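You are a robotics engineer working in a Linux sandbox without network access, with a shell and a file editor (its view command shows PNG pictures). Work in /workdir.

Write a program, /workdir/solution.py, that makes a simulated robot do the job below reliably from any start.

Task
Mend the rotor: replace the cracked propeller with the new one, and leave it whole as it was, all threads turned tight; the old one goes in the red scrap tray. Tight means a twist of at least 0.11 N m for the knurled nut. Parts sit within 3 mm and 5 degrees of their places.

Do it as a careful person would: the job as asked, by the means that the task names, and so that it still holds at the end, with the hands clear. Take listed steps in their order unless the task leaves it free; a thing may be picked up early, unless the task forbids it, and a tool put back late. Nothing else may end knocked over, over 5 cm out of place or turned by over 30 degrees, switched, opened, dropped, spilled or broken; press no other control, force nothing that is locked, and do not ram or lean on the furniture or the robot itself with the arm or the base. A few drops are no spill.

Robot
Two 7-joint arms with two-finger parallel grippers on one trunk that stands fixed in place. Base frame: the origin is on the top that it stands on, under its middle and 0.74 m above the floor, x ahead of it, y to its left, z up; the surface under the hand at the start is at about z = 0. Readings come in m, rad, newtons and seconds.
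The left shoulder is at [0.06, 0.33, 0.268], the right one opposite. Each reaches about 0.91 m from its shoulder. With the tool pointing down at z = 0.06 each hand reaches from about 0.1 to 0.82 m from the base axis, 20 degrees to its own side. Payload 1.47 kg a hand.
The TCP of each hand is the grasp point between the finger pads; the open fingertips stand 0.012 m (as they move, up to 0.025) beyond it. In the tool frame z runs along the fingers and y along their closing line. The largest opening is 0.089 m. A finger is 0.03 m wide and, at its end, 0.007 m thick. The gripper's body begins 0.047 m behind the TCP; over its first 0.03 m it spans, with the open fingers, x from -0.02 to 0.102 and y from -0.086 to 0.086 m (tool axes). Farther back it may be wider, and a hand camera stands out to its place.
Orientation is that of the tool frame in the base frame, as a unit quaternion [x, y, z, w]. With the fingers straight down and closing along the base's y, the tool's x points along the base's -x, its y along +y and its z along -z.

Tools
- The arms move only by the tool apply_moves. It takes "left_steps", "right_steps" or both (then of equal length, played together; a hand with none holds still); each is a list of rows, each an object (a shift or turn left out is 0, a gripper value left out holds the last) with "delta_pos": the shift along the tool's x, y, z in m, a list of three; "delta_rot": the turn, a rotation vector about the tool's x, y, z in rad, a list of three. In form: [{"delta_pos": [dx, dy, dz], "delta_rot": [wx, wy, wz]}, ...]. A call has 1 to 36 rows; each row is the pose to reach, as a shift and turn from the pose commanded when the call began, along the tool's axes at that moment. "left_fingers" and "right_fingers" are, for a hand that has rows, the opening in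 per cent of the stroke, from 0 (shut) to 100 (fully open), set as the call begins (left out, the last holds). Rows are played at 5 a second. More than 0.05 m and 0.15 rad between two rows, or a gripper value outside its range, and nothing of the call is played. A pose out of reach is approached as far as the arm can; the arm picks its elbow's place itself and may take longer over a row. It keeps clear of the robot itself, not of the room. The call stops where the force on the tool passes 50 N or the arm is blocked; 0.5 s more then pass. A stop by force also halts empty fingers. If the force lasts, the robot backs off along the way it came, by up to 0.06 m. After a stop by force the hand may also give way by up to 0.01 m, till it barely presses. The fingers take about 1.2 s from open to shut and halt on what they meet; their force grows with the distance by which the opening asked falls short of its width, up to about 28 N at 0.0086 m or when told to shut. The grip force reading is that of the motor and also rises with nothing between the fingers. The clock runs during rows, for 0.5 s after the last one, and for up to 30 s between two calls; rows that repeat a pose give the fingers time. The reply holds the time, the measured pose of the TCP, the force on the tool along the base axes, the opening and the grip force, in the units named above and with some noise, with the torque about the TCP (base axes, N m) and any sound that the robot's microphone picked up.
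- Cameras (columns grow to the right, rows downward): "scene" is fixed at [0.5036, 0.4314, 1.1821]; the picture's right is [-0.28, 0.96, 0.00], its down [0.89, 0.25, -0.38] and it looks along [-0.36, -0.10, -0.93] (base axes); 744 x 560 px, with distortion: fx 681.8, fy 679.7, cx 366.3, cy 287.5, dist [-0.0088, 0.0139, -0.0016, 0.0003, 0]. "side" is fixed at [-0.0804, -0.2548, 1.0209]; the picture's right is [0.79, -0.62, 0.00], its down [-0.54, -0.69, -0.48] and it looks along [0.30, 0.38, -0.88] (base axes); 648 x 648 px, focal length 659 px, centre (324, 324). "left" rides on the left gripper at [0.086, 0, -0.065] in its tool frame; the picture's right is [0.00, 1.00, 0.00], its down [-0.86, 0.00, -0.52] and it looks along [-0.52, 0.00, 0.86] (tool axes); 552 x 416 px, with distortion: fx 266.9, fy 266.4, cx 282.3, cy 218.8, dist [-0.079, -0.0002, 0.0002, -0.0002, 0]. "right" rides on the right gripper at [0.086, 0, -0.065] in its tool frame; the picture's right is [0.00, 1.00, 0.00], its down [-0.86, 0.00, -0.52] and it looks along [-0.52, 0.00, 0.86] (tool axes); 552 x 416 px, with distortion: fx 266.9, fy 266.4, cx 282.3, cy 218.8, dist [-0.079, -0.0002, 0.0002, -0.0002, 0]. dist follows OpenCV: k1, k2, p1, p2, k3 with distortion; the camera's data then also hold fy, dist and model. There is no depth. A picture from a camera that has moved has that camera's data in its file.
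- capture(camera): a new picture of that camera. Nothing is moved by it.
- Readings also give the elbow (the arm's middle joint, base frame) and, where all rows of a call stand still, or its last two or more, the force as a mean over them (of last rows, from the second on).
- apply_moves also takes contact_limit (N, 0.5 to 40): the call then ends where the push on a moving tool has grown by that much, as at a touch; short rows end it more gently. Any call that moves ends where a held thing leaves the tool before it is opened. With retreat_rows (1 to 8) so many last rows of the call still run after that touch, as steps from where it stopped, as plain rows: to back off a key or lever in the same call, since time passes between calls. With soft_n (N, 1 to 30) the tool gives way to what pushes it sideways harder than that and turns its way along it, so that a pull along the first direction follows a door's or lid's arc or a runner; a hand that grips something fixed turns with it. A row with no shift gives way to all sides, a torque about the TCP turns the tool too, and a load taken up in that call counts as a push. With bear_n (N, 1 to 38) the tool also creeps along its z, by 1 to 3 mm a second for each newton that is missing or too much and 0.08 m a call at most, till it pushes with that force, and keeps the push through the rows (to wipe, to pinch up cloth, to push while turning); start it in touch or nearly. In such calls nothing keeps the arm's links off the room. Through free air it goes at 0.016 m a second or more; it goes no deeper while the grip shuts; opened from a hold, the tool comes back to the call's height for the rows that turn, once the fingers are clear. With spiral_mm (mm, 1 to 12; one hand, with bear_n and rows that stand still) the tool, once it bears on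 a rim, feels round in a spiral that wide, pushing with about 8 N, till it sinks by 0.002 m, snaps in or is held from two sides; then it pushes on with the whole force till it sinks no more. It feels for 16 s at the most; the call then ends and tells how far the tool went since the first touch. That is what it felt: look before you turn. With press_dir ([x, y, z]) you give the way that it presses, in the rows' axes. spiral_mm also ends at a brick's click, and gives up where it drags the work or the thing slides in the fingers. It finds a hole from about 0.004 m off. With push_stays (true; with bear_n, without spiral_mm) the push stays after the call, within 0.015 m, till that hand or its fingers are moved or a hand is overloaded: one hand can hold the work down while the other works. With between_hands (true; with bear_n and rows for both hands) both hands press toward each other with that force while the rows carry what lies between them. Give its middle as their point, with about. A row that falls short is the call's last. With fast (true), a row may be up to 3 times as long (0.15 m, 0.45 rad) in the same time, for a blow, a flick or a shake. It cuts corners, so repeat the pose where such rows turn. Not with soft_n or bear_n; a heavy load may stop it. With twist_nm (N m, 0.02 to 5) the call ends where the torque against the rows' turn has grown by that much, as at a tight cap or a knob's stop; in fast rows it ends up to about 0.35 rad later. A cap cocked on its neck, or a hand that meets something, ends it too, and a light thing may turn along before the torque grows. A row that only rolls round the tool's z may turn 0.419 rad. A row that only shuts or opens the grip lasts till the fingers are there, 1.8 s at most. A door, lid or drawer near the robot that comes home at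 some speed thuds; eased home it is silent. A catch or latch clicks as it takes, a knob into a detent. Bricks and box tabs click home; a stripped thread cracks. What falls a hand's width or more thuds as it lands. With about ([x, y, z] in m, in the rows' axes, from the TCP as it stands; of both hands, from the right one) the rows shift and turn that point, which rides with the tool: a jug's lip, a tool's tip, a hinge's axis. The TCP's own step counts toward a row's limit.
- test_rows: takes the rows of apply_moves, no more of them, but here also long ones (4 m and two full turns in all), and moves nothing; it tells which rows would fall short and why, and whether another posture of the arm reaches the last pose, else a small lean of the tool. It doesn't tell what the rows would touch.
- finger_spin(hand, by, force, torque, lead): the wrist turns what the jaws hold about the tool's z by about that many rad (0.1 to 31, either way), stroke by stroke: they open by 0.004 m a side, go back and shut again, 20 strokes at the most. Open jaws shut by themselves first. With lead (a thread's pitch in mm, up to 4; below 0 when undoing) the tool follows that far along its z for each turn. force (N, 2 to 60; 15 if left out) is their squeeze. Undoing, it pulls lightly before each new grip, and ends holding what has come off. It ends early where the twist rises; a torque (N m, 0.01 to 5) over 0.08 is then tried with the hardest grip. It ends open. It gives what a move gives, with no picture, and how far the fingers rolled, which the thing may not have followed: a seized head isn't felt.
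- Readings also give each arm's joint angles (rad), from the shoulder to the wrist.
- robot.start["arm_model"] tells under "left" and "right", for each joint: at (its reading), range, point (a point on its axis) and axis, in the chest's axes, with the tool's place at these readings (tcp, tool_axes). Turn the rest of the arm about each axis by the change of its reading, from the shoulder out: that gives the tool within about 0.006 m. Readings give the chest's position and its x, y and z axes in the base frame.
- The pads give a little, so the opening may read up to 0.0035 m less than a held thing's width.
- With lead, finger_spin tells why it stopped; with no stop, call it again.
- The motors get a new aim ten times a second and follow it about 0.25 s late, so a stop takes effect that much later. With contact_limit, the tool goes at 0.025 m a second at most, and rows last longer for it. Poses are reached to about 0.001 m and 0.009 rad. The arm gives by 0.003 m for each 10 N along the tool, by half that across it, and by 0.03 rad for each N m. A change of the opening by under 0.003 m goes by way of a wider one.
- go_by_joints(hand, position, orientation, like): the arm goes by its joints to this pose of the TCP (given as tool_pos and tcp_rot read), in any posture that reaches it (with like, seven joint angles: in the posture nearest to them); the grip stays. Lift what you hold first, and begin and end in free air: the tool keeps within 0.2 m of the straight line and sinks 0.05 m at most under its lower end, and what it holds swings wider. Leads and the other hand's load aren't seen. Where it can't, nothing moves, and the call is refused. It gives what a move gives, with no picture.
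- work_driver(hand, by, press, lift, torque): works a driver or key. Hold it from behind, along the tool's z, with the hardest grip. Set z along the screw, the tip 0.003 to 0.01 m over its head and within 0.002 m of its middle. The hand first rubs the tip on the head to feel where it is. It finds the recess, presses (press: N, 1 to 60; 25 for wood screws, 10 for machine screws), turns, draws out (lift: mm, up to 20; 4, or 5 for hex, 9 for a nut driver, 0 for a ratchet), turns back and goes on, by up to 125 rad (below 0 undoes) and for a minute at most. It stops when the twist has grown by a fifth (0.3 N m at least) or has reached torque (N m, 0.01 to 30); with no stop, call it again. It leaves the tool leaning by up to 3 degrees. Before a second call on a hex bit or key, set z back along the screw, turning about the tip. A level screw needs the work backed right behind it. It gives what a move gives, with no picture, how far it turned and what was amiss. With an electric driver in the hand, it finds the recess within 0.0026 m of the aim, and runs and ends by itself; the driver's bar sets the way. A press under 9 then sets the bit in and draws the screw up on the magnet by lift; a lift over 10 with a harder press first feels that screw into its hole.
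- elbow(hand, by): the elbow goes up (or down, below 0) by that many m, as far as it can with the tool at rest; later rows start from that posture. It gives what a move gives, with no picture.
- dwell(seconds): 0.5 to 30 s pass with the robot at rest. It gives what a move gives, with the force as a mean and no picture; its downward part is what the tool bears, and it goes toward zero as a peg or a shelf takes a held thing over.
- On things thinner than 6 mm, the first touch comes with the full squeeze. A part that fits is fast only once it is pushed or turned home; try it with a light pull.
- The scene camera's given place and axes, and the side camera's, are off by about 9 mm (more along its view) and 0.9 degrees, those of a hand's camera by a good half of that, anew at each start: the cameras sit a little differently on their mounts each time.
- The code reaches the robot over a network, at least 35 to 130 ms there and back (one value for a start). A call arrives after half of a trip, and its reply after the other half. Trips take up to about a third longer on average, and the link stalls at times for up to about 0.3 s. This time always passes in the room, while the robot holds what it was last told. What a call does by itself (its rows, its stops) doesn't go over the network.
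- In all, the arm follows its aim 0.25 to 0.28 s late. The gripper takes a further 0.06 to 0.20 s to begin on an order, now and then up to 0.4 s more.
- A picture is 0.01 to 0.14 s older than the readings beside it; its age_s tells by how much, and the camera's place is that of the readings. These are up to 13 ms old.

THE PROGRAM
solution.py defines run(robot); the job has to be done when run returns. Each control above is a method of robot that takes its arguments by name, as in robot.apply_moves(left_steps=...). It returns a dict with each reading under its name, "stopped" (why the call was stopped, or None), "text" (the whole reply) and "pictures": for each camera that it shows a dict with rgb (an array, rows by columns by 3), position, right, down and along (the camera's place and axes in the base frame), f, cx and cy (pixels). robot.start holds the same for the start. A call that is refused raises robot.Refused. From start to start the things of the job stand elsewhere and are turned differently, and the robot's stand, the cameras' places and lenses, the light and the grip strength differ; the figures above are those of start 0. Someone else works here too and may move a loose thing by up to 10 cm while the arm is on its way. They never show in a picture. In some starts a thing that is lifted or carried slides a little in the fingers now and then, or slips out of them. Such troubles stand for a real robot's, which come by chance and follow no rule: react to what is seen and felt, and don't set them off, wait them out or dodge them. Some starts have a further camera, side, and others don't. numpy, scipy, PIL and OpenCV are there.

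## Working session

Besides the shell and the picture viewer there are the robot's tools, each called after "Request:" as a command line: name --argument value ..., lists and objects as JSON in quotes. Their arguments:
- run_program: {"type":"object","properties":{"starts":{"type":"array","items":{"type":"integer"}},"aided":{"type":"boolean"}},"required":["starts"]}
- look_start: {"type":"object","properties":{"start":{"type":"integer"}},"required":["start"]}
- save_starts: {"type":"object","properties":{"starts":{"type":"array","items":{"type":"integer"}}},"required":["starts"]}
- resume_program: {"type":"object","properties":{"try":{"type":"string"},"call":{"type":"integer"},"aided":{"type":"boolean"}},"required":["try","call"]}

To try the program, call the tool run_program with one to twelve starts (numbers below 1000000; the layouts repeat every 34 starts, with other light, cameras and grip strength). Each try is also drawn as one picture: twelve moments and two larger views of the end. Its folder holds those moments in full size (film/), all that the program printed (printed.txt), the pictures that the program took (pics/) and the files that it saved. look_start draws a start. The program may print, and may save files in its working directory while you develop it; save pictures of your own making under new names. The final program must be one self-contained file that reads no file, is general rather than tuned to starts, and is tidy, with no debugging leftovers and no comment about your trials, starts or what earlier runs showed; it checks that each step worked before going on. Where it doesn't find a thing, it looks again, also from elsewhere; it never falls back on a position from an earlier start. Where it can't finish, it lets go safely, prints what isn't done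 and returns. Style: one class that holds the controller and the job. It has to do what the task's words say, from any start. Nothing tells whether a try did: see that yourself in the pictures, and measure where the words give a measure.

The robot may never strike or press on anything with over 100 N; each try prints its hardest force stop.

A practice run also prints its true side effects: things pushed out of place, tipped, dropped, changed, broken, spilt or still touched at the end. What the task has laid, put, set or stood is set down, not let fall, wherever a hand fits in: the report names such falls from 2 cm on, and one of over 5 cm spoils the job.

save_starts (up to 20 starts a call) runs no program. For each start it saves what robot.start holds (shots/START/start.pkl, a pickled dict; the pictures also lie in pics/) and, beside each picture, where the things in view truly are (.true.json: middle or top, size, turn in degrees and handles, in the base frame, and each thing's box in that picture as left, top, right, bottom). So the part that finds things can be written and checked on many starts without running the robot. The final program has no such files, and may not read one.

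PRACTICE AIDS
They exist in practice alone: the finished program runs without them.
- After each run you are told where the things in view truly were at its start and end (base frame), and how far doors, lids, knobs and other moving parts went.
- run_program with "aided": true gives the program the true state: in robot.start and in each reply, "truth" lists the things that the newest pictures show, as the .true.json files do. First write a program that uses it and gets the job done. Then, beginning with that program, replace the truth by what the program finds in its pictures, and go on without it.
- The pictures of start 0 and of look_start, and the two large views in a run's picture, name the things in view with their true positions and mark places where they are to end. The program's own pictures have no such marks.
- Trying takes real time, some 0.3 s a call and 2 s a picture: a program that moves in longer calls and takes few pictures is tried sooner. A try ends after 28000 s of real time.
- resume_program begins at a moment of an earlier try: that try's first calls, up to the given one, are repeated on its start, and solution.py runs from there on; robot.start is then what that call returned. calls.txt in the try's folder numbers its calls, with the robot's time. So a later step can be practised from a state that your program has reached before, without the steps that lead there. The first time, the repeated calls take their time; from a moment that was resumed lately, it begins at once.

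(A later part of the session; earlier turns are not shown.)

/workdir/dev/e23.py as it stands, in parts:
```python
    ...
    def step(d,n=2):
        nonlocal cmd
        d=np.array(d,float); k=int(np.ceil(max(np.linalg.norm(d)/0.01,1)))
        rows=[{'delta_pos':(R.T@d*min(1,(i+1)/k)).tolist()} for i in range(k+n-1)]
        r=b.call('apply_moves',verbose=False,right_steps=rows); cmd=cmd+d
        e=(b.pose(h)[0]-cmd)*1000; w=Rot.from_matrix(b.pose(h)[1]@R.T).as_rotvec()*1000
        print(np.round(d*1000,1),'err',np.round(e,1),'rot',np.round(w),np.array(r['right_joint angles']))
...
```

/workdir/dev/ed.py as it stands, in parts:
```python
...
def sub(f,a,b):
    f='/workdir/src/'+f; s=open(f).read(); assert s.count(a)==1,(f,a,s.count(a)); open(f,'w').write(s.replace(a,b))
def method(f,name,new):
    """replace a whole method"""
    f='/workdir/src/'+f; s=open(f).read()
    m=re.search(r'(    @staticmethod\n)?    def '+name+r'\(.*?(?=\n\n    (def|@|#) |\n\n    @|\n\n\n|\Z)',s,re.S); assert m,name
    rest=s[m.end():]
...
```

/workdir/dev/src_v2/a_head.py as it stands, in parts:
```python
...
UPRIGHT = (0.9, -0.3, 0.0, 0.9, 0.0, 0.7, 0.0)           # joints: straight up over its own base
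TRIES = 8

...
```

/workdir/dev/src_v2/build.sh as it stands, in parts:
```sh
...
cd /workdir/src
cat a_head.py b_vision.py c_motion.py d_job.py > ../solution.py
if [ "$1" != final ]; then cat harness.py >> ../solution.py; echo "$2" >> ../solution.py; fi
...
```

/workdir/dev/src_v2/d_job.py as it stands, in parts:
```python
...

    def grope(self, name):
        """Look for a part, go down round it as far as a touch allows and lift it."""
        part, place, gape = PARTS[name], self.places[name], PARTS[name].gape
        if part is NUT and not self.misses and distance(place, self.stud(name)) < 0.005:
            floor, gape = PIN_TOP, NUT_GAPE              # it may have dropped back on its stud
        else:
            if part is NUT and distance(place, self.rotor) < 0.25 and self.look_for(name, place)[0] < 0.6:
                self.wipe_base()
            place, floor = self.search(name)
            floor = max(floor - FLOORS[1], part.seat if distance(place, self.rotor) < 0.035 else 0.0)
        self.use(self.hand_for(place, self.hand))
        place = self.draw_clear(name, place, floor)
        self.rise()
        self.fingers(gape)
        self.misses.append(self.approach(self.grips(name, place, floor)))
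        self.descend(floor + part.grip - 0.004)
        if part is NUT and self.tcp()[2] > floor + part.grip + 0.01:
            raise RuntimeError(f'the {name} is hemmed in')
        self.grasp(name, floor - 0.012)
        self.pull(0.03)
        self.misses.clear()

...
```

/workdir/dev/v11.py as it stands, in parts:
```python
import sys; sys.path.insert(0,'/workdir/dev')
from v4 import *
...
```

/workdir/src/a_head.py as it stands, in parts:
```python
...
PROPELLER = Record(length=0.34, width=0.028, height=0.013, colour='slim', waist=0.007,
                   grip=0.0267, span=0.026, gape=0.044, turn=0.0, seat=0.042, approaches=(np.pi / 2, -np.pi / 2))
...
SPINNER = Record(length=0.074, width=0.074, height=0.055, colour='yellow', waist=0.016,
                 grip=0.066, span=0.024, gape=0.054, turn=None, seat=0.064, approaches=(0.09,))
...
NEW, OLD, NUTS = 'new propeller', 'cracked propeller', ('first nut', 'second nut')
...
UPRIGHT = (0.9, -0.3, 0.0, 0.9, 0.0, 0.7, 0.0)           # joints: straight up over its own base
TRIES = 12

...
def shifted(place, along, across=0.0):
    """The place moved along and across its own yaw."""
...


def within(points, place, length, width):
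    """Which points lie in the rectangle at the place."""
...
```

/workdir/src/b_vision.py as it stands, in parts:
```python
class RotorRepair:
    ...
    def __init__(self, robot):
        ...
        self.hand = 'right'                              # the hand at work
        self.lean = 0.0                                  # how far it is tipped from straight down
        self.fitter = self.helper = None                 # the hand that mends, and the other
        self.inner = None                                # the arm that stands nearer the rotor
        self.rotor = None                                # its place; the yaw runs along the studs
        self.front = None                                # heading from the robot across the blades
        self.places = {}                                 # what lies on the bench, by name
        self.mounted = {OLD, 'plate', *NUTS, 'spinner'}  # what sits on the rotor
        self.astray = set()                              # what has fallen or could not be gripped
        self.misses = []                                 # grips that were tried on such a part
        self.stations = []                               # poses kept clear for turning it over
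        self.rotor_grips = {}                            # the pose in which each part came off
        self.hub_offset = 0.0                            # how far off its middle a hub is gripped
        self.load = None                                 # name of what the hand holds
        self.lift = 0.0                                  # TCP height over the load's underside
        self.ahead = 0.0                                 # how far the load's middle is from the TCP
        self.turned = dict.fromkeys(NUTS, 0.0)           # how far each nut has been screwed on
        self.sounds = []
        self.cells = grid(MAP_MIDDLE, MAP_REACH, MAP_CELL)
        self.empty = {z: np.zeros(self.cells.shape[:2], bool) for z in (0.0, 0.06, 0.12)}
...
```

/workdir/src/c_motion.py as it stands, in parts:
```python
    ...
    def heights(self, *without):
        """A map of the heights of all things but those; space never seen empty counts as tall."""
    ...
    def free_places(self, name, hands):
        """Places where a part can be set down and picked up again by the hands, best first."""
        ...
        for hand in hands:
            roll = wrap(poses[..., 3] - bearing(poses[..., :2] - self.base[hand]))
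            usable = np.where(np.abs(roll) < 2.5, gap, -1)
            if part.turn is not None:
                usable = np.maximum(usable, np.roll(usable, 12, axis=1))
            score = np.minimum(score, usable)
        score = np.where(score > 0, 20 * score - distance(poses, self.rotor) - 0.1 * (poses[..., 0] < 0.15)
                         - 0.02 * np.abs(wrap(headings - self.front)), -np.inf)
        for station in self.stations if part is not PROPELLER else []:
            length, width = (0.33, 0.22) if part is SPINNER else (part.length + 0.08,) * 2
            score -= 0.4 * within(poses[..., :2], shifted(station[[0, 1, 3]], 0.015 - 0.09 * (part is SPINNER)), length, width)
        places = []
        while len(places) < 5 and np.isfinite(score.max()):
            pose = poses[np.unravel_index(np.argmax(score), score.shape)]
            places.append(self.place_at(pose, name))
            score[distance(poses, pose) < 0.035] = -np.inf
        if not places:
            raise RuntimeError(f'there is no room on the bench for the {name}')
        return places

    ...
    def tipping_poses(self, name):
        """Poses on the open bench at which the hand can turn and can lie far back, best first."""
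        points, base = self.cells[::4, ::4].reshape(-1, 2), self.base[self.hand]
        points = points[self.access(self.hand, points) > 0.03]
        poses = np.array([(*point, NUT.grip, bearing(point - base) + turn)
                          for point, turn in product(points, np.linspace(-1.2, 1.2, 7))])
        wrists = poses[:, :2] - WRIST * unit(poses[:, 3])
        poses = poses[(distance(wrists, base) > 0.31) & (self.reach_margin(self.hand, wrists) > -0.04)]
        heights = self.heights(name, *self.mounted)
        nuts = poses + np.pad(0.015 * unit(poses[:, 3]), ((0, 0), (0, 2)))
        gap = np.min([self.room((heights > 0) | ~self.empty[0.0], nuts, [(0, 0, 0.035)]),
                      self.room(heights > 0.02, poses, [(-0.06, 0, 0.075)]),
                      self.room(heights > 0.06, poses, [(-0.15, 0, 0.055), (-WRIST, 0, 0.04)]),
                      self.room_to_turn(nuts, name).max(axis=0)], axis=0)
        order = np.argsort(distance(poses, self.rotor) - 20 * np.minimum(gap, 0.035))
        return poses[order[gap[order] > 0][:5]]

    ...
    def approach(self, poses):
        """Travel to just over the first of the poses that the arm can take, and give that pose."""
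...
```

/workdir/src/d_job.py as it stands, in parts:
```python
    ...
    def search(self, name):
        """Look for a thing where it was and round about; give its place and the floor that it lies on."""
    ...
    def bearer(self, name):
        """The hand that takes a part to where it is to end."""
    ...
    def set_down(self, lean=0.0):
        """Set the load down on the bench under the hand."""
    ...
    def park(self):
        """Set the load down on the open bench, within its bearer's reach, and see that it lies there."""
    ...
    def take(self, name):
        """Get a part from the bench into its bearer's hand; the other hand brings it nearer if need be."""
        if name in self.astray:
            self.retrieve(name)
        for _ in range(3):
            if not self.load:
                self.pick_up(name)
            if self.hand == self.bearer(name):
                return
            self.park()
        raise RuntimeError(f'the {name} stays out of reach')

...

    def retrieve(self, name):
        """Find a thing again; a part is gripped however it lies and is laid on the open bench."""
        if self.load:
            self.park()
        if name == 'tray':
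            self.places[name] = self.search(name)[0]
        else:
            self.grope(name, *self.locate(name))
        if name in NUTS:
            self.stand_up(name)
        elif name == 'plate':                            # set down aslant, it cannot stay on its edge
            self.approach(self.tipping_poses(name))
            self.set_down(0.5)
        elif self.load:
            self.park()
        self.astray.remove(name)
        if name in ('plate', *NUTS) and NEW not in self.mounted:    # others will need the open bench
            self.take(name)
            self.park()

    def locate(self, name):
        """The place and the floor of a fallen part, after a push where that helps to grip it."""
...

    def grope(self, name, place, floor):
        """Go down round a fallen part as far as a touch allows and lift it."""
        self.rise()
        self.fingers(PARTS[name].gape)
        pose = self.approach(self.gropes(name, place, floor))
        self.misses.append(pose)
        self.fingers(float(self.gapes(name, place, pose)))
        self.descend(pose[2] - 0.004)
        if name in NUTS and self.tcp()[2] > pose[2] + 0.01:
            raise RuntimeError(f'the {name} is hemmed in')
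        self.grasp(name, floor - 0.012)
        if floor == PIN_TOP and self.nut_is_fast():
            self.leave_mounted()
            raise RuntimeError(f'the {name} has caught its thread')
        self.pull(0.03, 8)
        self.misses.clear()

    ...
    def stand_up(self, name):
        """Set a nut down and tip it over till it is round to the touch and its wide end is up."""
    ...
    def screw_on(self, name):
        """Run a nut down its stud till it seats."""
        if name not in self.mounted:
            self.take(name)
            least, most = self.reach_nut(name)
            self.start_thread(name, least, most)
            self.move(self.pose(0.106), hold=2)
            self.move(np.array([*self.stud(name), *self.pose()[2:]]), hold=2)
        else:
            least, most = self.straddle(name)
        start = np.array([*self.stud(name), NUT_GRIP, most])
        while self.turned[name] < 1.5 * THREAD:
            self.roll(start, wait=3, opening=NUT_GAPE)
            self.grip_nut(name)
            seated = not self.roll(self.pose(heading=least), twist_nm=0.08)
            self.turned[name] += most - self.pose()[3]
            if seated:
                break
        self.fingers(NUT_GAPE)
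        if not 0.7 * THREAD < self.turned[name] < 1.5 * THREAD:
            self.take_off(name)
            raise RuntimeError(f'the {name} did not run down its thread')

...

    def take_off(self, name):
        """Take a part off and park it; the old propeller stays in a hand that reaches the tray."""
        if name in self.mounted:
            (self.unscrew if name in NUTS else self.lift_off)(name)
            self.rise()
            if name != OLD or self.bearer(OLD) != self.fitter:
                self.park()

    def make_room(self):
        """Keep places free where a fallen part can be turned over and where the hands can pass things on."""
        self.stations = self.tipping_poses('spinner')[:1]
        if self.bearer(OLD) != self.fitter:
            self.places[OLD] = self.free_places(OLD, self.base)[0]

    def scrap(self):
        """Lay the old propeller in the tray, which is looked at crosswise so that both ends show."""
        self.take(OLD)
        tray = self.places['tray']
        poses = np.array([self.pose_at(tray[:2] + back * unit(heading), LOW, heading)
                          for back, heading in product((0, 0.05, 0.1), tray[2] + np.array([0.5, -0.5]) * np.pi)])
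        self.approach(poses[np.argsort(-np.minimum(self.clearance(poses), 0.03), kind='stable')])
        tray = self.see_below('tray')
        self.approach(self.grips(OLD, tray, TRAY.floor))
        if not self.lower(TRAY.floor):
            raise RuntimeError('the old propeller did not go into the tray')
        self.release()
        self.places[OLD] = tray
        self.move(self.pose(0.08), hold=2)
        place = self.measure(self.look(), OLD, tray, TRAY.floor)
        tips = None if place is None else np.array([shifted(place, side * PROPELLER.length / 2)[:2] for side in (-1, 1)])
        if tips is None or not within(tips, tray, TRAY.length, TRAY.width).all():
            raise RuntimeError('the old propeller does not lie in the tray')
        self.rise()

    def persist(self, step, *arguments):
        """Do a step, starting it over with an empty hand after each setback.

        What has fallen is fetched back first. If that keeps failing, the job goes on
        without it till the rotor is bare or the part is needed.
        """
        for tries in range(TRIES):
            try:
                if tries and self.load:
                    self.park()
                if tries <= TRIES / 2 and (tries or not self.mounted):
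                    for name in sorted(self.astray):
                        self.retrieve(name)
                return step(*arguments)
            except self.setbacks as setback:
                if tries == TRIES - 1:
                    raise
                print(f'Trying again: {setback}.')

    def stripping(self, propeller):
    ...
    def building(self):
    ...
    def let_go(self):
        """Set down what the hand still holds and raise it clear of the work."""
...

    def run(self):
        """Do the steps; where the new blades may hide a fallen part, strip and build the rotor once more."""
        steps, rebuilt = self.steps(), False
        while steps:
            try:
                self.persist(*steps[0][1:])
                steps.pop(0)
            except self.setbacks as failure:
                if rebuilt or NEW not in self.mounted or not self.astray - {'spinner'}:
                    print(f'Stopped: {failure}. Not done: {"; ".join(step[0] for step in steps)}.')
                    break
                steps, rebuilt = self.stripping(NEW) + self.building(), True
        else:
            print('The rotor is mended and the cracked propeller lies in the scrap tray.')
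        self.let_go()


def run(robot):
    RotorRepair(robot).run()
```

View /workdir/pics/m1.png

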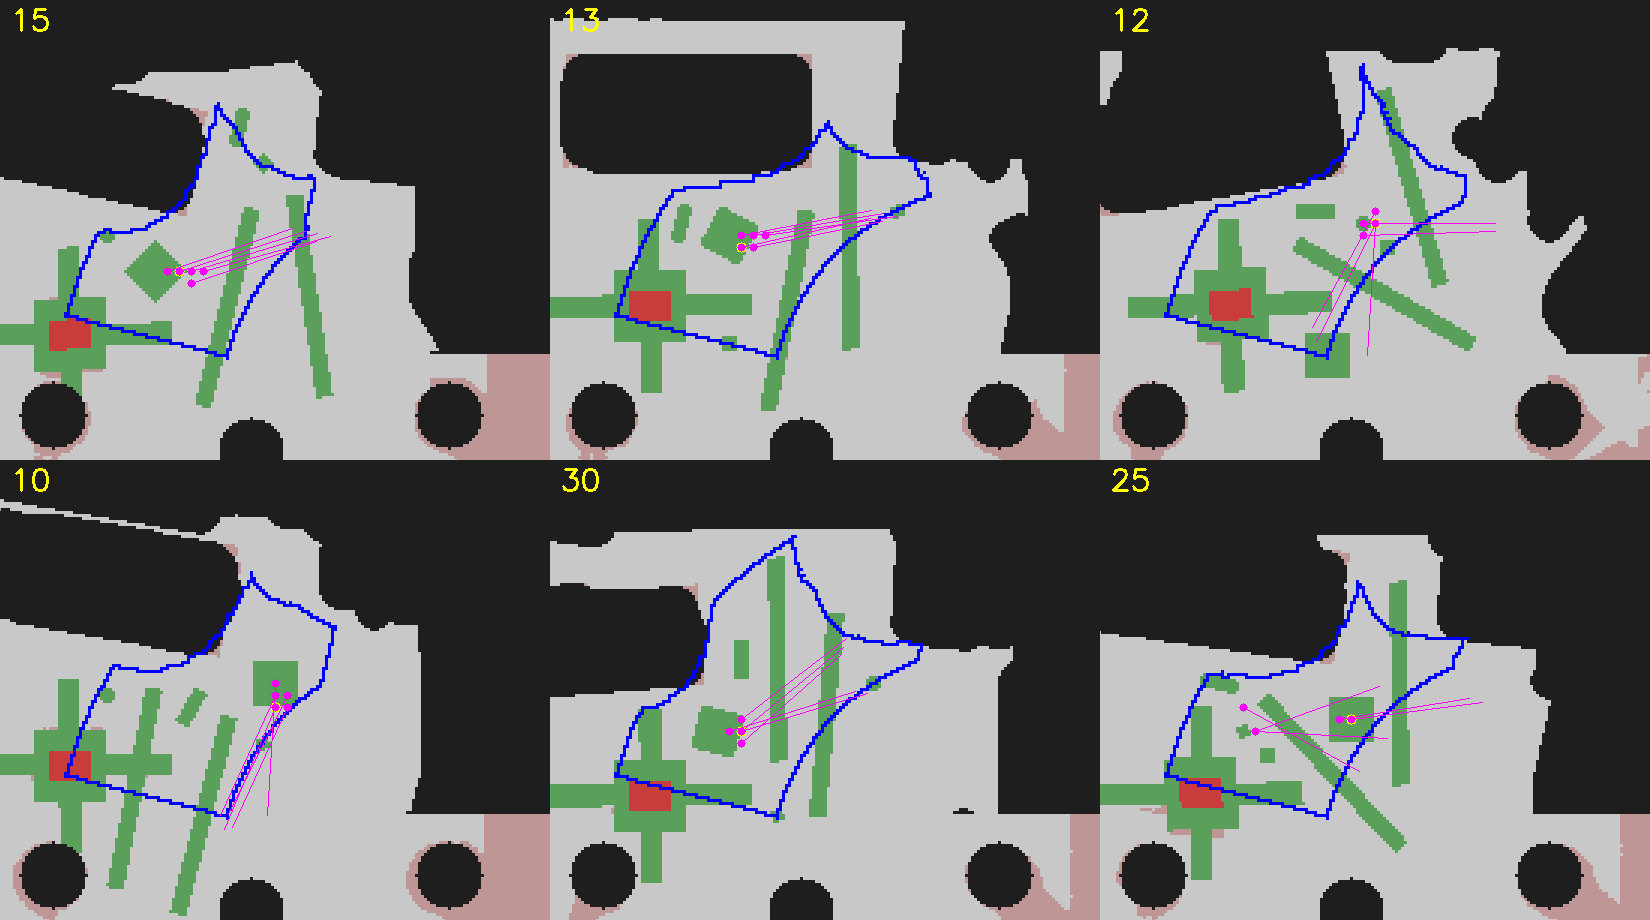

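```bash
cd /workdir; cat > /tmp/e5.py <<'E'
import sys; sys.path.insert(0,'/workdir/dev')
from ed import *
D='d_job.py'
sub('b_vision.py',"""        self.stations = []                               # poses kept clear for turning it over
""","")
sub('b_vision.py',"# what has fallen or could not be gripped","# what has fallen and may lie any way up")
method(D,'make_room','''
    def make_room(self):
        """Keep a place free where the old propeller can go from one hand to the other."""
        if self.bearer(OLD) != self.fitter:
            self.places[OLD] = self.free_places(OLD, self.base)[0]
''')
sub('c_motion.py',"""        for station in self.stations if part is not PROPELLER else []:
            length, width = (0.33, 0.22) if part is SPINNER else (part.length + 0.08,) * 2
            score -= 0.4 * within(poses[..., :2], shifted(station[[0, 1, 3]], 0.015 - 0.09 * (part is SPINNER)), length, width)
""","")
sub('c_motion.py',"heights = self.heights(name, *self.mounted)","heights = self.heights(name)")
sub('a_head.py',"TRIES = 12","TRIES = 8")
method(D,'retrieve','''
    def retrieve(self, name):
        """Fetch a fallen part and lay it on the open bench, the right way up."""
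        self.grope(name)
        if name in NUTS:
            self.stand_up(name)
        elif name == 'plate':                            # set down aslant, it cannot stay on its edge
            self.approach(self.tipping_poses(name))
            self.set_down(0.5)
        else:
            self.park()
        self.astray.remove(name)
''')
sub(D,'''    def grope(self, name, place, floor):
        """Go down round a fallen part as far as a touch allows and lift it."""
''','''    def grope(self, name):
        """Find a fallen part, go down round it as far as a touch allows and lift it."""
        place, floor = self.locate(name)
''')
method(D,'take_off','''
    def take_off(self, name):
        """Take a part off and park it; the old propeller stays in a hand that reaches the tray."""
        if name in self.mounted:
            (self.unscrew if name in NUTS else self.lift_off)(name)
        elif name in self.astray and name != OLD:
            self.grope(name)
        if self.load and (name != OLD or self.bearer(OLD) != self.fitter):
            self.park()
''')
sub(D,"""        self.take(OLD)
        tray = self.places['tray']
""","""        if 'tray' in self.astray:
            self.places['tray'] = self.search('tray')[0]
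            self.astray.remove('tray')
        self.take(OLD)
        tray = self.places['tray']
""")
method(D,'persist','''
    def persist(self, step, *arguments):
        """Do a step, starting it over with an empty hand after each setback."""
        for tries in range(1, TRIES + 1):
            try:
                if tries > 1 and self.load:
                    self.park()
                return step(*arguments)
            except self.setbacks as setback:
                if tries == TRIES:
                    raise
                print(f'Trying again: {setback}.')
''')
t=open('/workdir/src/d_job.py').read(); i=t.index('    def run(self):'); k=t.index('\n\n\ndef run(robot)')
open('/workdir/src/d_job.py','w').write(t[:i]+'''    def run(self):
        """Do the steps in turn.

        A part that falls as it is taken off and cannot be had waits till it is needed. If the
        building then fails, the rotor is stripped again, as its blades may hide or bar a fallen part.
        """
        steps, rebuilt = self.steps(), False
        while steps:
            _, step, *names = steps[0]
            try:
                self.persist(step, *names)
            except self.setbacks as failure:
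                if step != self.take_off or names[0] not in self.astray or self.load:
                    if rebuilt or NEW not in self.mounted or names == ['spinner'] or self.load:
                        print(f'Stopped: {failure}. Not done: {"; ".join(each[0] for each in steps)}.')
                        break
                    steps[1:], rebuilt = 2 * self.stripping(NEW) + self.building(), True
            steps.pop(0)
        else:
            print('The rotor is mended and the cracked propeller lies in the scrap tray.')
        self.let_go()'''+t[k:])
E
python3 /tmp/e5.py; src/build.sh dev
cat > dev/m7.py <<'E'
from m1 import *
seen=set()
for d in sorted(glob.glob('/workdir/runs/03[4-7]_start*')+glob.glob('/workdir/runs/04[02]_start*')+glob.glob('/workdir/runs/05[258]_start*'),reverse=True):
    n=int(d.split('start')[-1])%34
    if n in seen or len(glob.glob(d+'/state*'))<3: continue
    seen.add(n); j=job(d,2); j.hand=j.fitter; out=[]
    try:
        j.make_room(); j.mounted.discard('spinner')
        for name in ('spinner',*S.NUTS,'plate'): j.places[name]=j.free_places(name,[j.fitter])[0]
        p=j.free_places(S.OLD,{j.fitter,j.bearer(S.OLD)}); out.append(f'old{len(p)}')
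        j.places.pop(S.OLD,0); j.places.pop(S.NEW); out.append(len(j.tipping_poses('plate')))
        try: out.append(f'new{len(j.free_places(S.NEW,[j.fitter]))}')
        except RuntimeError: out.append('NONEW')
        j.places.pop('plate'); out.append(len(j.tipping_poses(S.NUTS[0]))); j.places.pop(S.NUTS[0]); out.append(len(j.tipping_poses(S.NUTS[1])))
    except RuntimeError as e: out.append(str(e))
    print(f'{n}:',*out,end='; ')
E
python3 dev/m7.py
```

```text
1567 ../solution.py
21: old4 5 new4 5 5; 20: old3 5 new5 5 5; 19: old5 5 new5 5 5; 18: old2 5 new4 5 5; 17: old5 5 new5 5 5; 16: old5 5 new5 5 5; 15: old5 5 new5 5 5; 14: old2 4 new2 5 5; 13: old4 5 new4 5 5; 12: old3 5 new4 5 5; 11: old2 5 new5 5 5; 10: old3 5 new3 5 5; 9: old5 5 new5 5 5; 8: old5 5 new5 5 5; 7: old5 5 new5 5 5; 6: old5 5 new5 5 5; 5: old5 5 new5 5 5; 4: old3 5 new5 5 5; 3: old1 5 new1 5 5; 2: old3 5 new5 5 5; 1: old5 5 new5 5 5; 0: old5 5 new5 5 5; 33: old5 5 new5 5 5; 32: old5 5 new5 5 5; 29: old4 5 new5 5 5; 24: old5 5 new5 5 5; 27: old5 5 new5 5 5; 23: old5 5 new5 5 5; 31: old4 5 new5 5 5; 30: old2 5 new3 5 5; 28: old5 5 new5 5 5; 25: old2 0 new3 1 1; 22: old3 5 new3 5 5; 26: old5 5 new5 5 5; 
```

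```bash
cd /workdir; ls; cat src/build.sh; wc -l src/*.py; cat src/a_head.py
```

```text
__pycache__
dev
log.txt
pics
runs
shots
solution.py
src
start0
#!/bin/bash
# build.sh final | dev [extra line]
cd /workdir/src
cat a_head.py b_vision.py c_motion.py d_job.py > ../solution.py
if [ "$1" != final ]; then cat harness.py >> ../solution.py; echo "$2" >> ../solution.py; fi
python3 -m py_compile ../solution.py && wc -l ../solution.py
  115 src/a_head.py
  271 src/b_vision.py
  363 src/c_motion.py
  714 src/d_job.py
  103 src/harness.py
 1566 total
"""Replace the cracked propeller of a rotor and lay the old one in the scrap tray.

A place is (x, y, yaw) in the base frame. The hands always point straight down, so a pose
is (x, y, z, heading), the heading being the way from the TCP to the hand's camera.
"""
from contextlib import suppress
from itertools import permutations, product
from operator import itemgetter
from types import SimpleNamespace as Record

import cv2
import numpy as np
from scipy.optimize import least_squares
from scipy.spatial.transform import Rotation

# grip: TCP height over the part's underside; span: its width between the fingers;
# gape: the opening that goes round it; turn: heading less yaw (None for a round part);
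# seat: height of its underside on the rotor; waist: height of its outline's middle.
PROPELLER = Record(length=0.34, width=0.028, height=0.013, colour='slim', waist=0.007,
                   grip=0.0267, span=0.026, gape=0.044, turn=0.0, seat=0.042, approaches=(np.pi / 2, -np.pi / 2))
PLATE = Record(length=0.064, width=0.024, height=0.008, colour='blue', waist=0.004,
               grip=0.0217, span=0.064, gape=0.08, turn=np.pi / 2, seat=0.055, approaches=(0.0,))
NUT = Record(length=0.022, width=0.022, height=0.019, colour='slim', waist=0.011,
             grip=0.033, span=0.022, gape=0.04, turn=None, seat=0.0635)
SPINNER = Record(length=0.074, width=0.074, height=0.055, colour='yellow', waist=0.016,
                 grip=0.066, span=0.024, gape=0.054, turn=None, seat=0.064, approaches=(0.09,))
TRAY = Record(length=0.37, width=0.1, height=0.03, colour='red', waist=0.015,
              turn=0.0, floor=0.004, wall=0.004)
NEW, OLD, NUTS = 'new propeller', 'cracked propeller', ('first nut', 'second nut')
PARTS = {NEW: PROPELLER, OLD: PROPELLER, 'plate': PLATE, NUTS[0]: NUT, NUTS[1]: NUT,
         'spinner': SPINNER, 'tray': TRAY}

STUD_OFFSET, STUD_TOP, PIN_TOP = 0.022, 0.0703, 0.0745
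CABLE = (0.29, 0.036, 0.045)                             # length, width, height, across the blades
BASE_HEIGHT = 0.008
ROTOR_SHAPE = ((0.12, 0.12, BASE_HEIGHT), (0.07, 0.07, 0.042), (0.34, 0.036, 0.056), (0.07, 0.05, 0.09))
NUT_GRIP = 0.102                                         # TCP height that clears the centre pin
NUT_GAPE = 0.0303                                        # opening that clears the other nut
THREAD = 6 * 2 * np.pi                                   # from a nut's first bite to its seat
TIGHT = (0.16, 0.16, 0.16, 0.145, 0.13)                  # N m to try; 0.11 is asked for
FLOORS = 0.015 * np.arange(6)                            # heights on which a fallen part may lie
SLIDE = 0.014                                            # how far a load can slide down unlost

MAST = np.zeros(2)                                       # where the trunk stands on the bench
ARM = 0.65                                               # from the shoulder to the wrist
WRIST = 0.22                                             # from the wrist to the TCP
EYE_AHEAD, EYE_ABOVE = 0.086, 0.065                      # from the TCP to the hand's camera
STROKE = 0.089                                           # widest opening
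PAD_GIVE = 0.0008                                        # how much narrower a gripped part reads
LOW, HIGH, TALL = 0.17, 0.32, 0.27                       # travel heights; height of clutter
MAP_MIDDLE, MAP_REACH, MAP_CELL = np.array([0.3, 0.0]), 1.0, 0.005
PARKED = (0.5, -0.6, -1.6, 1.5, 0.0, 1.3, 0.0)           # joints: leaning away behind the bench
UPRIGHT = (0.9, -0.3, 0.0, 0.9, 0.0, 0.7, 0.0)           # joints: straight up over its own base
TRIES = 8


def unit(angle):
    return np.stack([np.cos(angle), np.sin(angle)], axis=-1)


def bearing(vector):
    return np.arctan2(vector[..., 1], vector[..., 0])


def wrap(angle, period=2 * np.pi):
    return (angle + period / 2) % period - period / 2


def distance(a, b):
    return np.linalg.norm(np.asarray(a)[..., :2] - np.asarray(b)[..., :2], axis=-1)


def apart(a, b):
    """How far apart two poses are, a turn counting as a shift of the hand's rim."""
    return np.linalg.norm((a - b) * [1, 1, 1, 0.15], axis=-1)


def shifted(place, along, across=0.0):
    """The place moved along and across its own yaw."""
    return np.array([*(place[:2] + along * unit(place[2]) + across * unit(place[2] + np.pi / 2)),
                     place[2]])


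def within(points, place, length, width):
    """Which points lie in the rectangle at the place."""
    offset = points - place[:2]
    return ((np.abs(offset @ unit(place[2])) <= length / 2)
            & (np.abs(offset @ unit(place[2] + np.pi / 2)) <= width / 2))


def grid(middle, reach, cell):
    """Points of a square grid, indexed by x and then by y."""
    steps = np.arange(-round(reach / cell), round(reach / cell) + 1) * cell
    return np.stack(np.meshgrid(middle[0] + steps, middle[1] + steps, indexing='ij'), axis=-1)


def disc(radius, cell):
    return (distance(grid((0, 0), radius, cell), (0, 0)) <= radius + cell / 4).astype(np.uint8)


def ring(radius, cell):
    return disc(radius, cell) & (distance(grid((0, 0), radius, cell), (0, 0)) > 0.87 * radius)


def on_map(layer, points):
    """The values of a map of the bench at points."""
    cells = np.clip(np.rint((points - MAP_MIDDLE + MAP_REACH) / MAP_CELL).astype(int), 0, len(layer) - 1)
    return layer[cells[..., 0], cells[..., 1]]


def pointing_down(heading, lean=0.0):
    """The tool's axes; a lean raises the side on which the camera is."""
    return Rotation.from_euler('ZYX', [heading, -lean, np.pi]).as_matrix()
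```

```bash
cd /workdir; cat src/b_vision.py
```

```text
class RotorRepair:
    """Sees, moves one arm at a time and does the job."""

    def __init__(self, robot):
        self.robot = robot
        self.setbacks = (RuntimeError, robot.Refused)
        self.state = robot.start
        self.base = {hand: np.array(robot.start['arm_model'][hand]['point'][0][:2])
                     for hand in ('left', 'right')}
        self.aim = {hand: self.measured(hand) for hand in self.base}    # commanded TCP frames
        self.trust = dict.fromkeys(self.base, 10)        # how many readings each aim is worth
        self.mount = {}                                  # corrections of the hand cameras
        self.home = {}                                   # joints to come back to from a rest
        self.hand = 'right'                              # the hand at work
        self.lean = 0.0                                  # how far it is tipped from straight down
        self.fitter = self.helper = None                 # the hand that mends, and the other
        self.inner = None                                # the arm that stands nearer the rotor
        self.rotor = None                                # its place; the yaw runs along the studs
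        self.front = None                                # heading from the robot across the blades
        self.places = {}                                 # what lies on the bench, by name
        self.mounted = {OLD, 'plate', *NUTS, 'spinner'}  # what sits on the rotor
        self.astray = set()                              # what has fallen and may lie any way up
        self.misses = []                                 # grips that were tried on such a part
        self.rotor_grips = {}                            # the pose in which each part came off
        self.hub_offset = 0.0                            # how far off its middle a hub is gripped
        self.load = None                                 # name of what the hand holds
        self.lift = 0.0                                  # TCP height over the load's underside
        self.ahead = 0.0                                 # how far the load's middle is from the TCP
        self.turned = dict.fromkeys(NUTS, 0.0)           # how far each nut has been screwed on
        self.sounds = []
        self.cells = grid(MAP_MIDDLE, MAP_REACH, MAP_CELL)
        self.empty = {z: np.zeros(self.cells.shape[:2], bool) for z in (0.0, 0.06, 0.12)}

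    # Pictures

    def look(self, camera=None):
        camera = camera or self.hand
        view = self.develop(camera, self.robot.capture(camera=camera)['pictures'][camera])
        self.chart(view)
        return view

    @staticmethod
    def develop(camera, picture):
        """Split a picture into colour layers, taking the blue bench as the reference colour."""
        red, green, blue = cv2.split(np.log(cv2.GaussianBlur(
            picture['rgb'].astype(np.float32), (0, 0), 0.7) + 6))
        cool, lime, light = blue - red, green - (red + blue) / 2, (red + green + blue) / 3
        samples = np.stack([cool, lime, light], axis=-1)[::3, ::3][light[::3, ::3] > np.log(50)]
        bench = [np.percentile(samples[:, 0], 88)]
        for _ in range(5):
            bench = np.median(samples[np.abs(samples[:, 0] - bench[0]) < 0.1], axis=0)
        cool, lime, light = cool - bench[0], lime - bench[1], light - bench[2]
        layers = {'light': light,
                  'solid': np.clip(np.abs(cool) / 0.14 - 0.5, 0, 1),
                  'yellow': (cool < -1.1) & (lime > -0.2 * cool),
                  'red': (cool < -0.75) & (lime < 0.2 * cool),
                  'blue': cool > 0.4}
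        coloured = np.uint8(layers['yellow'] | layers['red'] | layers['blue'])
        layers['grey'] = layers['solid'] * (1 - cv2.dilate(coloured, np.ones((3, 3))))
        ground = (np.abs(cool) < 0.12) & (np.abs(lime) < 0.06) & (light > -0.9) | layers['red']
        ground = cv2.morphologyEx(ground.astype(np.uint8), cv2.MORPH_OPEN, np.ones((3, 3)))
        _, patches, sizes, _ = cv2.connectedComponentsWithStats(ground)
        layers['ground'] = ground & (sizes[patches, cv2.CC_STAT_AREA] > 1500)
        return Record(camera=camera, position=np.array(picture['position']),
                      axes=np.array([picture['right'], picture['down'], picture['along']]),
                      focal=np.array([picture['f'], picture.get('fy', picture['f'])]),
                      centre=np.array([picture['cx'], picture['cy']]),
                      lens=picture.get('dist', np.zeros(5)),
                      layers={name: layer.astype(np.float32) for name, layer in layers.items()})

    def project(self, view, points, z, mount=None):
        """Pixels of the points (x, y) at height z; what is out of sight lands off the picture."""
        mount = self.mount.get(view.camera, np.zeros(6)) if mount is None else mount
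        points = np.concatenate([points, np.full_like(points[..., :1], z)], axis=-1)
        rays = ((points - view.position) @ view.axes.T - mount[:3]) \
            @ Rotation.from_rotvec(mount[3:]).as_matrix()
        x, y = np.moveaxis(rays[..., :2] / np.maximum(rays[..., 2:], 1e-3), -1, 0)
        k1, k2, p1, p2, k3 = view.lens
        square = x * x + y * y
        gain = 1 + square * (k1 + square * (k2 + square * k3))
        bent = np.stack([x * gain + 2 * p1 * x * y + p2 * (square + 2 * x * x),
                         y * gain + 2 * p2 * x * y + p1 * (square + 2 * y * y)], axis=-1)
        return np.where(square[..., None] < 2.6, bent * view.focal + view.centre, -99)

    def from_above(self, view, layer, points, z, unseen=0.0):
        """A layer as it looks on a grid of points at height z."""
        pixels = self.project(view, points, z).astype(np.float32)
        return cv2.remap(view.layers[layer], pixels, None, cv2.INTER_LINEAR, borderValue=unseen)

    def agreed(self, views, layer, points, z):
        """A layer as the views agree on it: solid where all show that, a colour as many do."""
        seen = np.array([self.from_above(view, layer, points, z, np.nan) for view in views])
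        if layer == 'solid':
            return np.nan_to_num(seen, nan=1.0).min(axis=0)
        return np.nansum(seen, axis=0) / np.isfinite(seen).sum(axis=0, dtype=np.float32).clip(1)

    def spot(self, views, name, middle, reach, floor=0.0):
        """A score of up to 1 for the likeliest place of a thing on that floor, and that place."""
        part = PARTS[name]
        if part is NUT:
            return self.spot_nut(views, name, middle, reach)
        cell = min(part.width / 6, 0.005)
        points = grid(middle, reach + part.length / 2 + 0.03, cell)
        solid, yellow, red, blue = (self.agreed(views, layer, points, floor + part.waist)
                                    for layer in ('solid', 'yellow', 'red', 'blue'))
        if name in self.astray:                          # it may lie in the tray or against other things
            solid *= 1 - red
        slim = cv2.morphologyEx(solid, cv2.MORPH_TOPHAT, disc(0.025, cell)) * (1 - yellow) * (1 - blue)
        if name in self.astray:
            solid *= 1 - 0.8 * self.near_known(points, name)
        for other in ({OLD, NEW} & set(self.places)) - self.mounted - {name}:
            slim[within(points, self.places[other], PROPELLER.length, 0.06)] = 0
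        layers = cv2.merge([{'slim': slim, 'yellow': yellow, 'red': red, 'blue': blue}[part.colour],
                            red if part is TRAY else solid, red])
        boxes = [(round((part.width + more) / cell) | 1, round((part.length + more) / cell) | 1)
                 for more in (-0.3 * part.width, 0.016, 0.044)]
        areas, half = np.prod(boxes, axis=1), len(points) // 2
        best = (0.0, None)
        for yaw in [0.0] if part.turn is None else np.arange(0, np.pi, 0.017 / part.length):
            turn = cv2.getRotationMatrix2D((half, half), -np.degrees(yaw), 1)
            turned = cv2.warpAffine(layers, turn, points.shape[:2])
            body, gap, rim = (cv2.boxFilter(turned, -1, box, normalize=False) for box in boxes)
            score = body[..., 0] / areas[0] - 0.7 * (rim - gap)[..., 1] / (areas[2] - areas[1])
            score *= distance(points, middle) < reach
            if name == NEW:                              # the cracked one has red bands
                score *= body[..., 2] < 0.05 * areas[0]
            peak = np.unravel_index(np.argmax(score), score.shape)
            if score[peak] > best[0]:
                place = shifted(np.array([*middle[:2], yaw]), *(cell * (np.array(peak) - half)))
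                best = (float(score[peak]), place)
        return best

    def spot_nut(self, views, name, middle, reach):
        """A nut is a small grey blob that two views or more show and that no view rules out."""
        cell = 0.002
        points = grid(middle, reach + 0.03, cell)
        bars = [np.uint8(within(grid((0, 0), 0.04, cell), np.array([0, 0, yaw]), 0.08, 0.01))
                for yaw in np.arange(12) * np.pi / 12]
        small, solid, rim = 0, 1, ring(0.024, cell)
        for view in views:
            grey, shown = (self.from_above(view, layer, points, NUT.waist, 1.0) for layer in ('grey', 'solid'))
            small += np.min([cv2.morphologyEx(grey, cv2.MORPH_TOPHAT, bar) for bar in bars], axis=0)
            solid = np.minimum(solid, shown * (1 - self.from_above(view, 'red', points, NUT.waist)))
        score = cv2.blur(solid * np.minimum(small / 2, 1), (7, 7)) - 0.4 * cv2.filter2D(solid, -1, rim / rim.sum())
        score *= 1 - 0.4 * self.near_known(points, *set(self.places) - {'tray'})
        score[(distance(points, middle) > reach) | (on_map(self.heights(), points) > TALL)] = 0
        for other in ({OLD, NEW, *NUTS} & set(self.places)) - self.mounted - {name}:
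            score[within(points, self.places[other], min(PARTS[other].length, 0.08) + 0.012, 0.036)] = 0
        for miss in self.misses:
            score[distance(points, miss) < 0.02] *= 0.9
        peak = np.unravel_index(np.argmax(score), score.shape)
        return float(score[peak]), np.array([*points[peak], self.front])

    def hollow_side(self, views, place):
        """The way that the spinner's open side faces, or None if that is down: from there it looks widest."""
        points, dent = grid(place, 0.07, 0.002), disc(0.008, 0.002)
        areas = np.array([cv2.morphologyEx(self.from_above(view, 'yellow', points, 0.035), cv2.MORPH_CLOSE, dent).sum()
                          for view in views])
        eyes = np.array([view.position[:2] for view in views])
        growth = np.linalg.lstsq(eyes - eyes.mean(axis=0), np.log(areas / areas.mean() + 0.01), rcond=None)[0]
        return unit(bearing(growth)) if np.linalg.norm(growth) > 0.65 else None

    def near_known(self, points, *without):
        """Which points lie on or just beside a known thing other than those."""
        return on_map(cv2.dilate(np.float32(self.heights(*without) > 0), disc(MAP_CELL, MAP_CELL)), points)

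    def outline(self, view, part, guess, floor):
        """The exact place of a coloured part near the guess, if all of it shows."""
        cell = min(part.length / 160, 0.001)
        points = grid(guess, part.length / 2 + 0.04, cell)
        mask = self.from_above(view, part.colour, points, floor + part.waist) > 0.5
        mask = (mask & within(points, guess, part.length + 0.07, part.width + 0.05)).astype(np.uint8)
        cv2.fillPoly(mask, cv2.findContours(mask, cv2.RETR_EXTERNAL, cv2.CHAIN_APPROX_SIMPLE)[0], 1)
        mask = cv2.morphologyEx(mask, cv2.MORPH_OPEN, disc(0.022 if part is SPINNER else 0.003, cell))
        if part is TRAY:                                 # its ends alone: a load hides the middle
            mask[within(points, guess, part.length / 2, 1)] = 0
        if not mask.any():
            return None
        inside = points[mask > 0]
        middle, sides, angle = cv2.minAreaRect((inside - guess[:2]).astype(np.float32))
        if not (0.9 * part.length < max(sides) < 1.1 * part.length + 0.025
                and 0.8 * part.width < min(sides) < 1.1 * part.width + 0.03):
            return None
        if part.turn is None:
            return np.array([*inside.mean(axis=0), guess[2]])
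        yaw = np.radians(angle) + (sides[0] < sides[1]) * np.pi / 2
        return np.array([*(guess[:2] + middle), guess[2] + wrap(yaw - guess[2], np.pi)])

    def holes(self, view, middle, reach, z):
        """Small dark holes in a face at height z, as (depth of shade, point), darkest first."""
        cell = 0.0004
        points = grid(middle, reach + 0.01, cell)
        light = cv2.GaussianBlur(self.from_above(view, 'light', points, z), (0, 0), 0.0008 / cell)
        shade = (cv2.erode(light, ring(0.008, cell)) - light) * (distance(points, middle) < reach + 0.004)
        found = []
        while shade.max() > 0.15 and len(found) < 12:
            peak = np.unravel_index(np.argmax(shade), shade.shape)
            near = distance(points, points[peak]) < 0.007
            found.append((float(shade[peak]), points[near & (shade > 0.4 * shade[peak])].mean(axis=0)))
            shade[near] = 0
        return found

    def hole_pair(self, view, guess, z, slack):
        """The two holes a stud spacing apart that lie near the guess, in order along its yaw."""
        best = (0.0, None)
        for (shade, first), (other, second) in permutations(self.holes(view, guess, STUD_OFFSET + slack, z), 2):
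            score = min(shade, other) * (1 - ((distance(first, second) - 2 * STUD_OFFSET) / 0.007) ** 2)
            if score > best[0] and abs(wrap(bearing(second - first) - guess[2])) < 0.25:
                best = (score, np.array([first, second]))
        return best[1]

    def measure(self, view, name, guess, floor=0.0, slack=0.02):
        """The exact place of a part whose underside is at that floor, or None."""
        part = PARTS[name]
        if part is PROPELLER:
            pair = self.hole_pair(view, guess, floor + part.height, slack)
            if pair is None:
                return None
            return np.array([*pair.mean(axis=0), guess[2] + wrap(bearing(pair[1] - pair[0]) - guess[2])])
        if part is NUT:
            holes = self.holes(view, guess, slack, floor + part.height)
            return np.array([*holes[0][1], guess[2]]) if holes else None
        return self.outline(view, part, guess, floor)

    def spot_rotor(self, view):
        """The rotor by its yellow spinner and the red bands on the cracked blades, and a score."""
        z = SPINNER.seat + SPINNER.waist
        dome, cell = disc(SPINNER.length / 2 - 0.003, MAP_CELL), 0.002
        yellow = self.from_above(view, 'yellow', self.cells, z)
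        score = cv2.filter2D(yellow, -1, dome / dome.sum()) - cv2.blur(yellow, (41, 41))
        peak = np.unravel_index(np.argmax(score), score.shape)
        points = grid(self.cells[peak], 0.09, cell)
        bands = points[(self.from_above(view, 'red', points, PROPELLER.seat + 0.008) > 0.5)
                       & (distance(points, self.cells[peak]) < 0.085)]
        if len(bands) < 20:
            return 0.0, None
        spread = np.exp(2j * bearing(bands - self.cells[peak])).mean()
        return float(score[peak]), np.array([*self.cells[peak], np.angle(spread) / 2])

    def calibrate(self, find, guess, z, offsets, heights, noise):
        """Fit the hand camera's mount and a thing's place to its marks as seen from several poses.

        The marks lie at height z, at the offsets along the thing's yaw; find(view) gives them.
        """
        heading, sightings = self.pose()[3], []
        for height, turn in zip(heights, (-0.9, 0.9, 0.0, -1.0, 1.0)):
            poses = [np.array([*guess[:2], height, heading + turn * share]) for share in (1, 0.6, 0.3)]
            pose = next((pose for pose in poses if self.clearance(pose) > 0 and self.possible([pose])), None)
            if pose is not None:
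                self.move(pose, hold=2)
                view = self.look()
                marks = find(view)
                if marks is not None:
                    sightings.append((view, self.project(view, marks, z)))

        def misses(values):
            marks = np.array([shifted(values[6:], offset)[:2] for offset in offsets])
            return np.ravel([(self.project(view, marks, z, values[:6]) - seen) / noise
                             for view, seen in sightings])

        while len(sightings) > 2:
            fit = least_squares(lambda values: np.concatenate(
                [misses(values), values[:3] / 0.004, values[3:6] / 0.008, values[8:] - guess[2]]),
                np.concatenate([np.zeros(6), guess]), x_scale=0.01).x
            worst = np.abs(misses(fit)).reshape(len(sightings), -1).max(axis=1)
            if worst.max() < 6:
                self.mount[self.hand] = fit[:6]
                return fit[6:]
            del sightings[np.argmax(worst)]
        raise RuntimeError('too few clear views to check the hand camera by')
```

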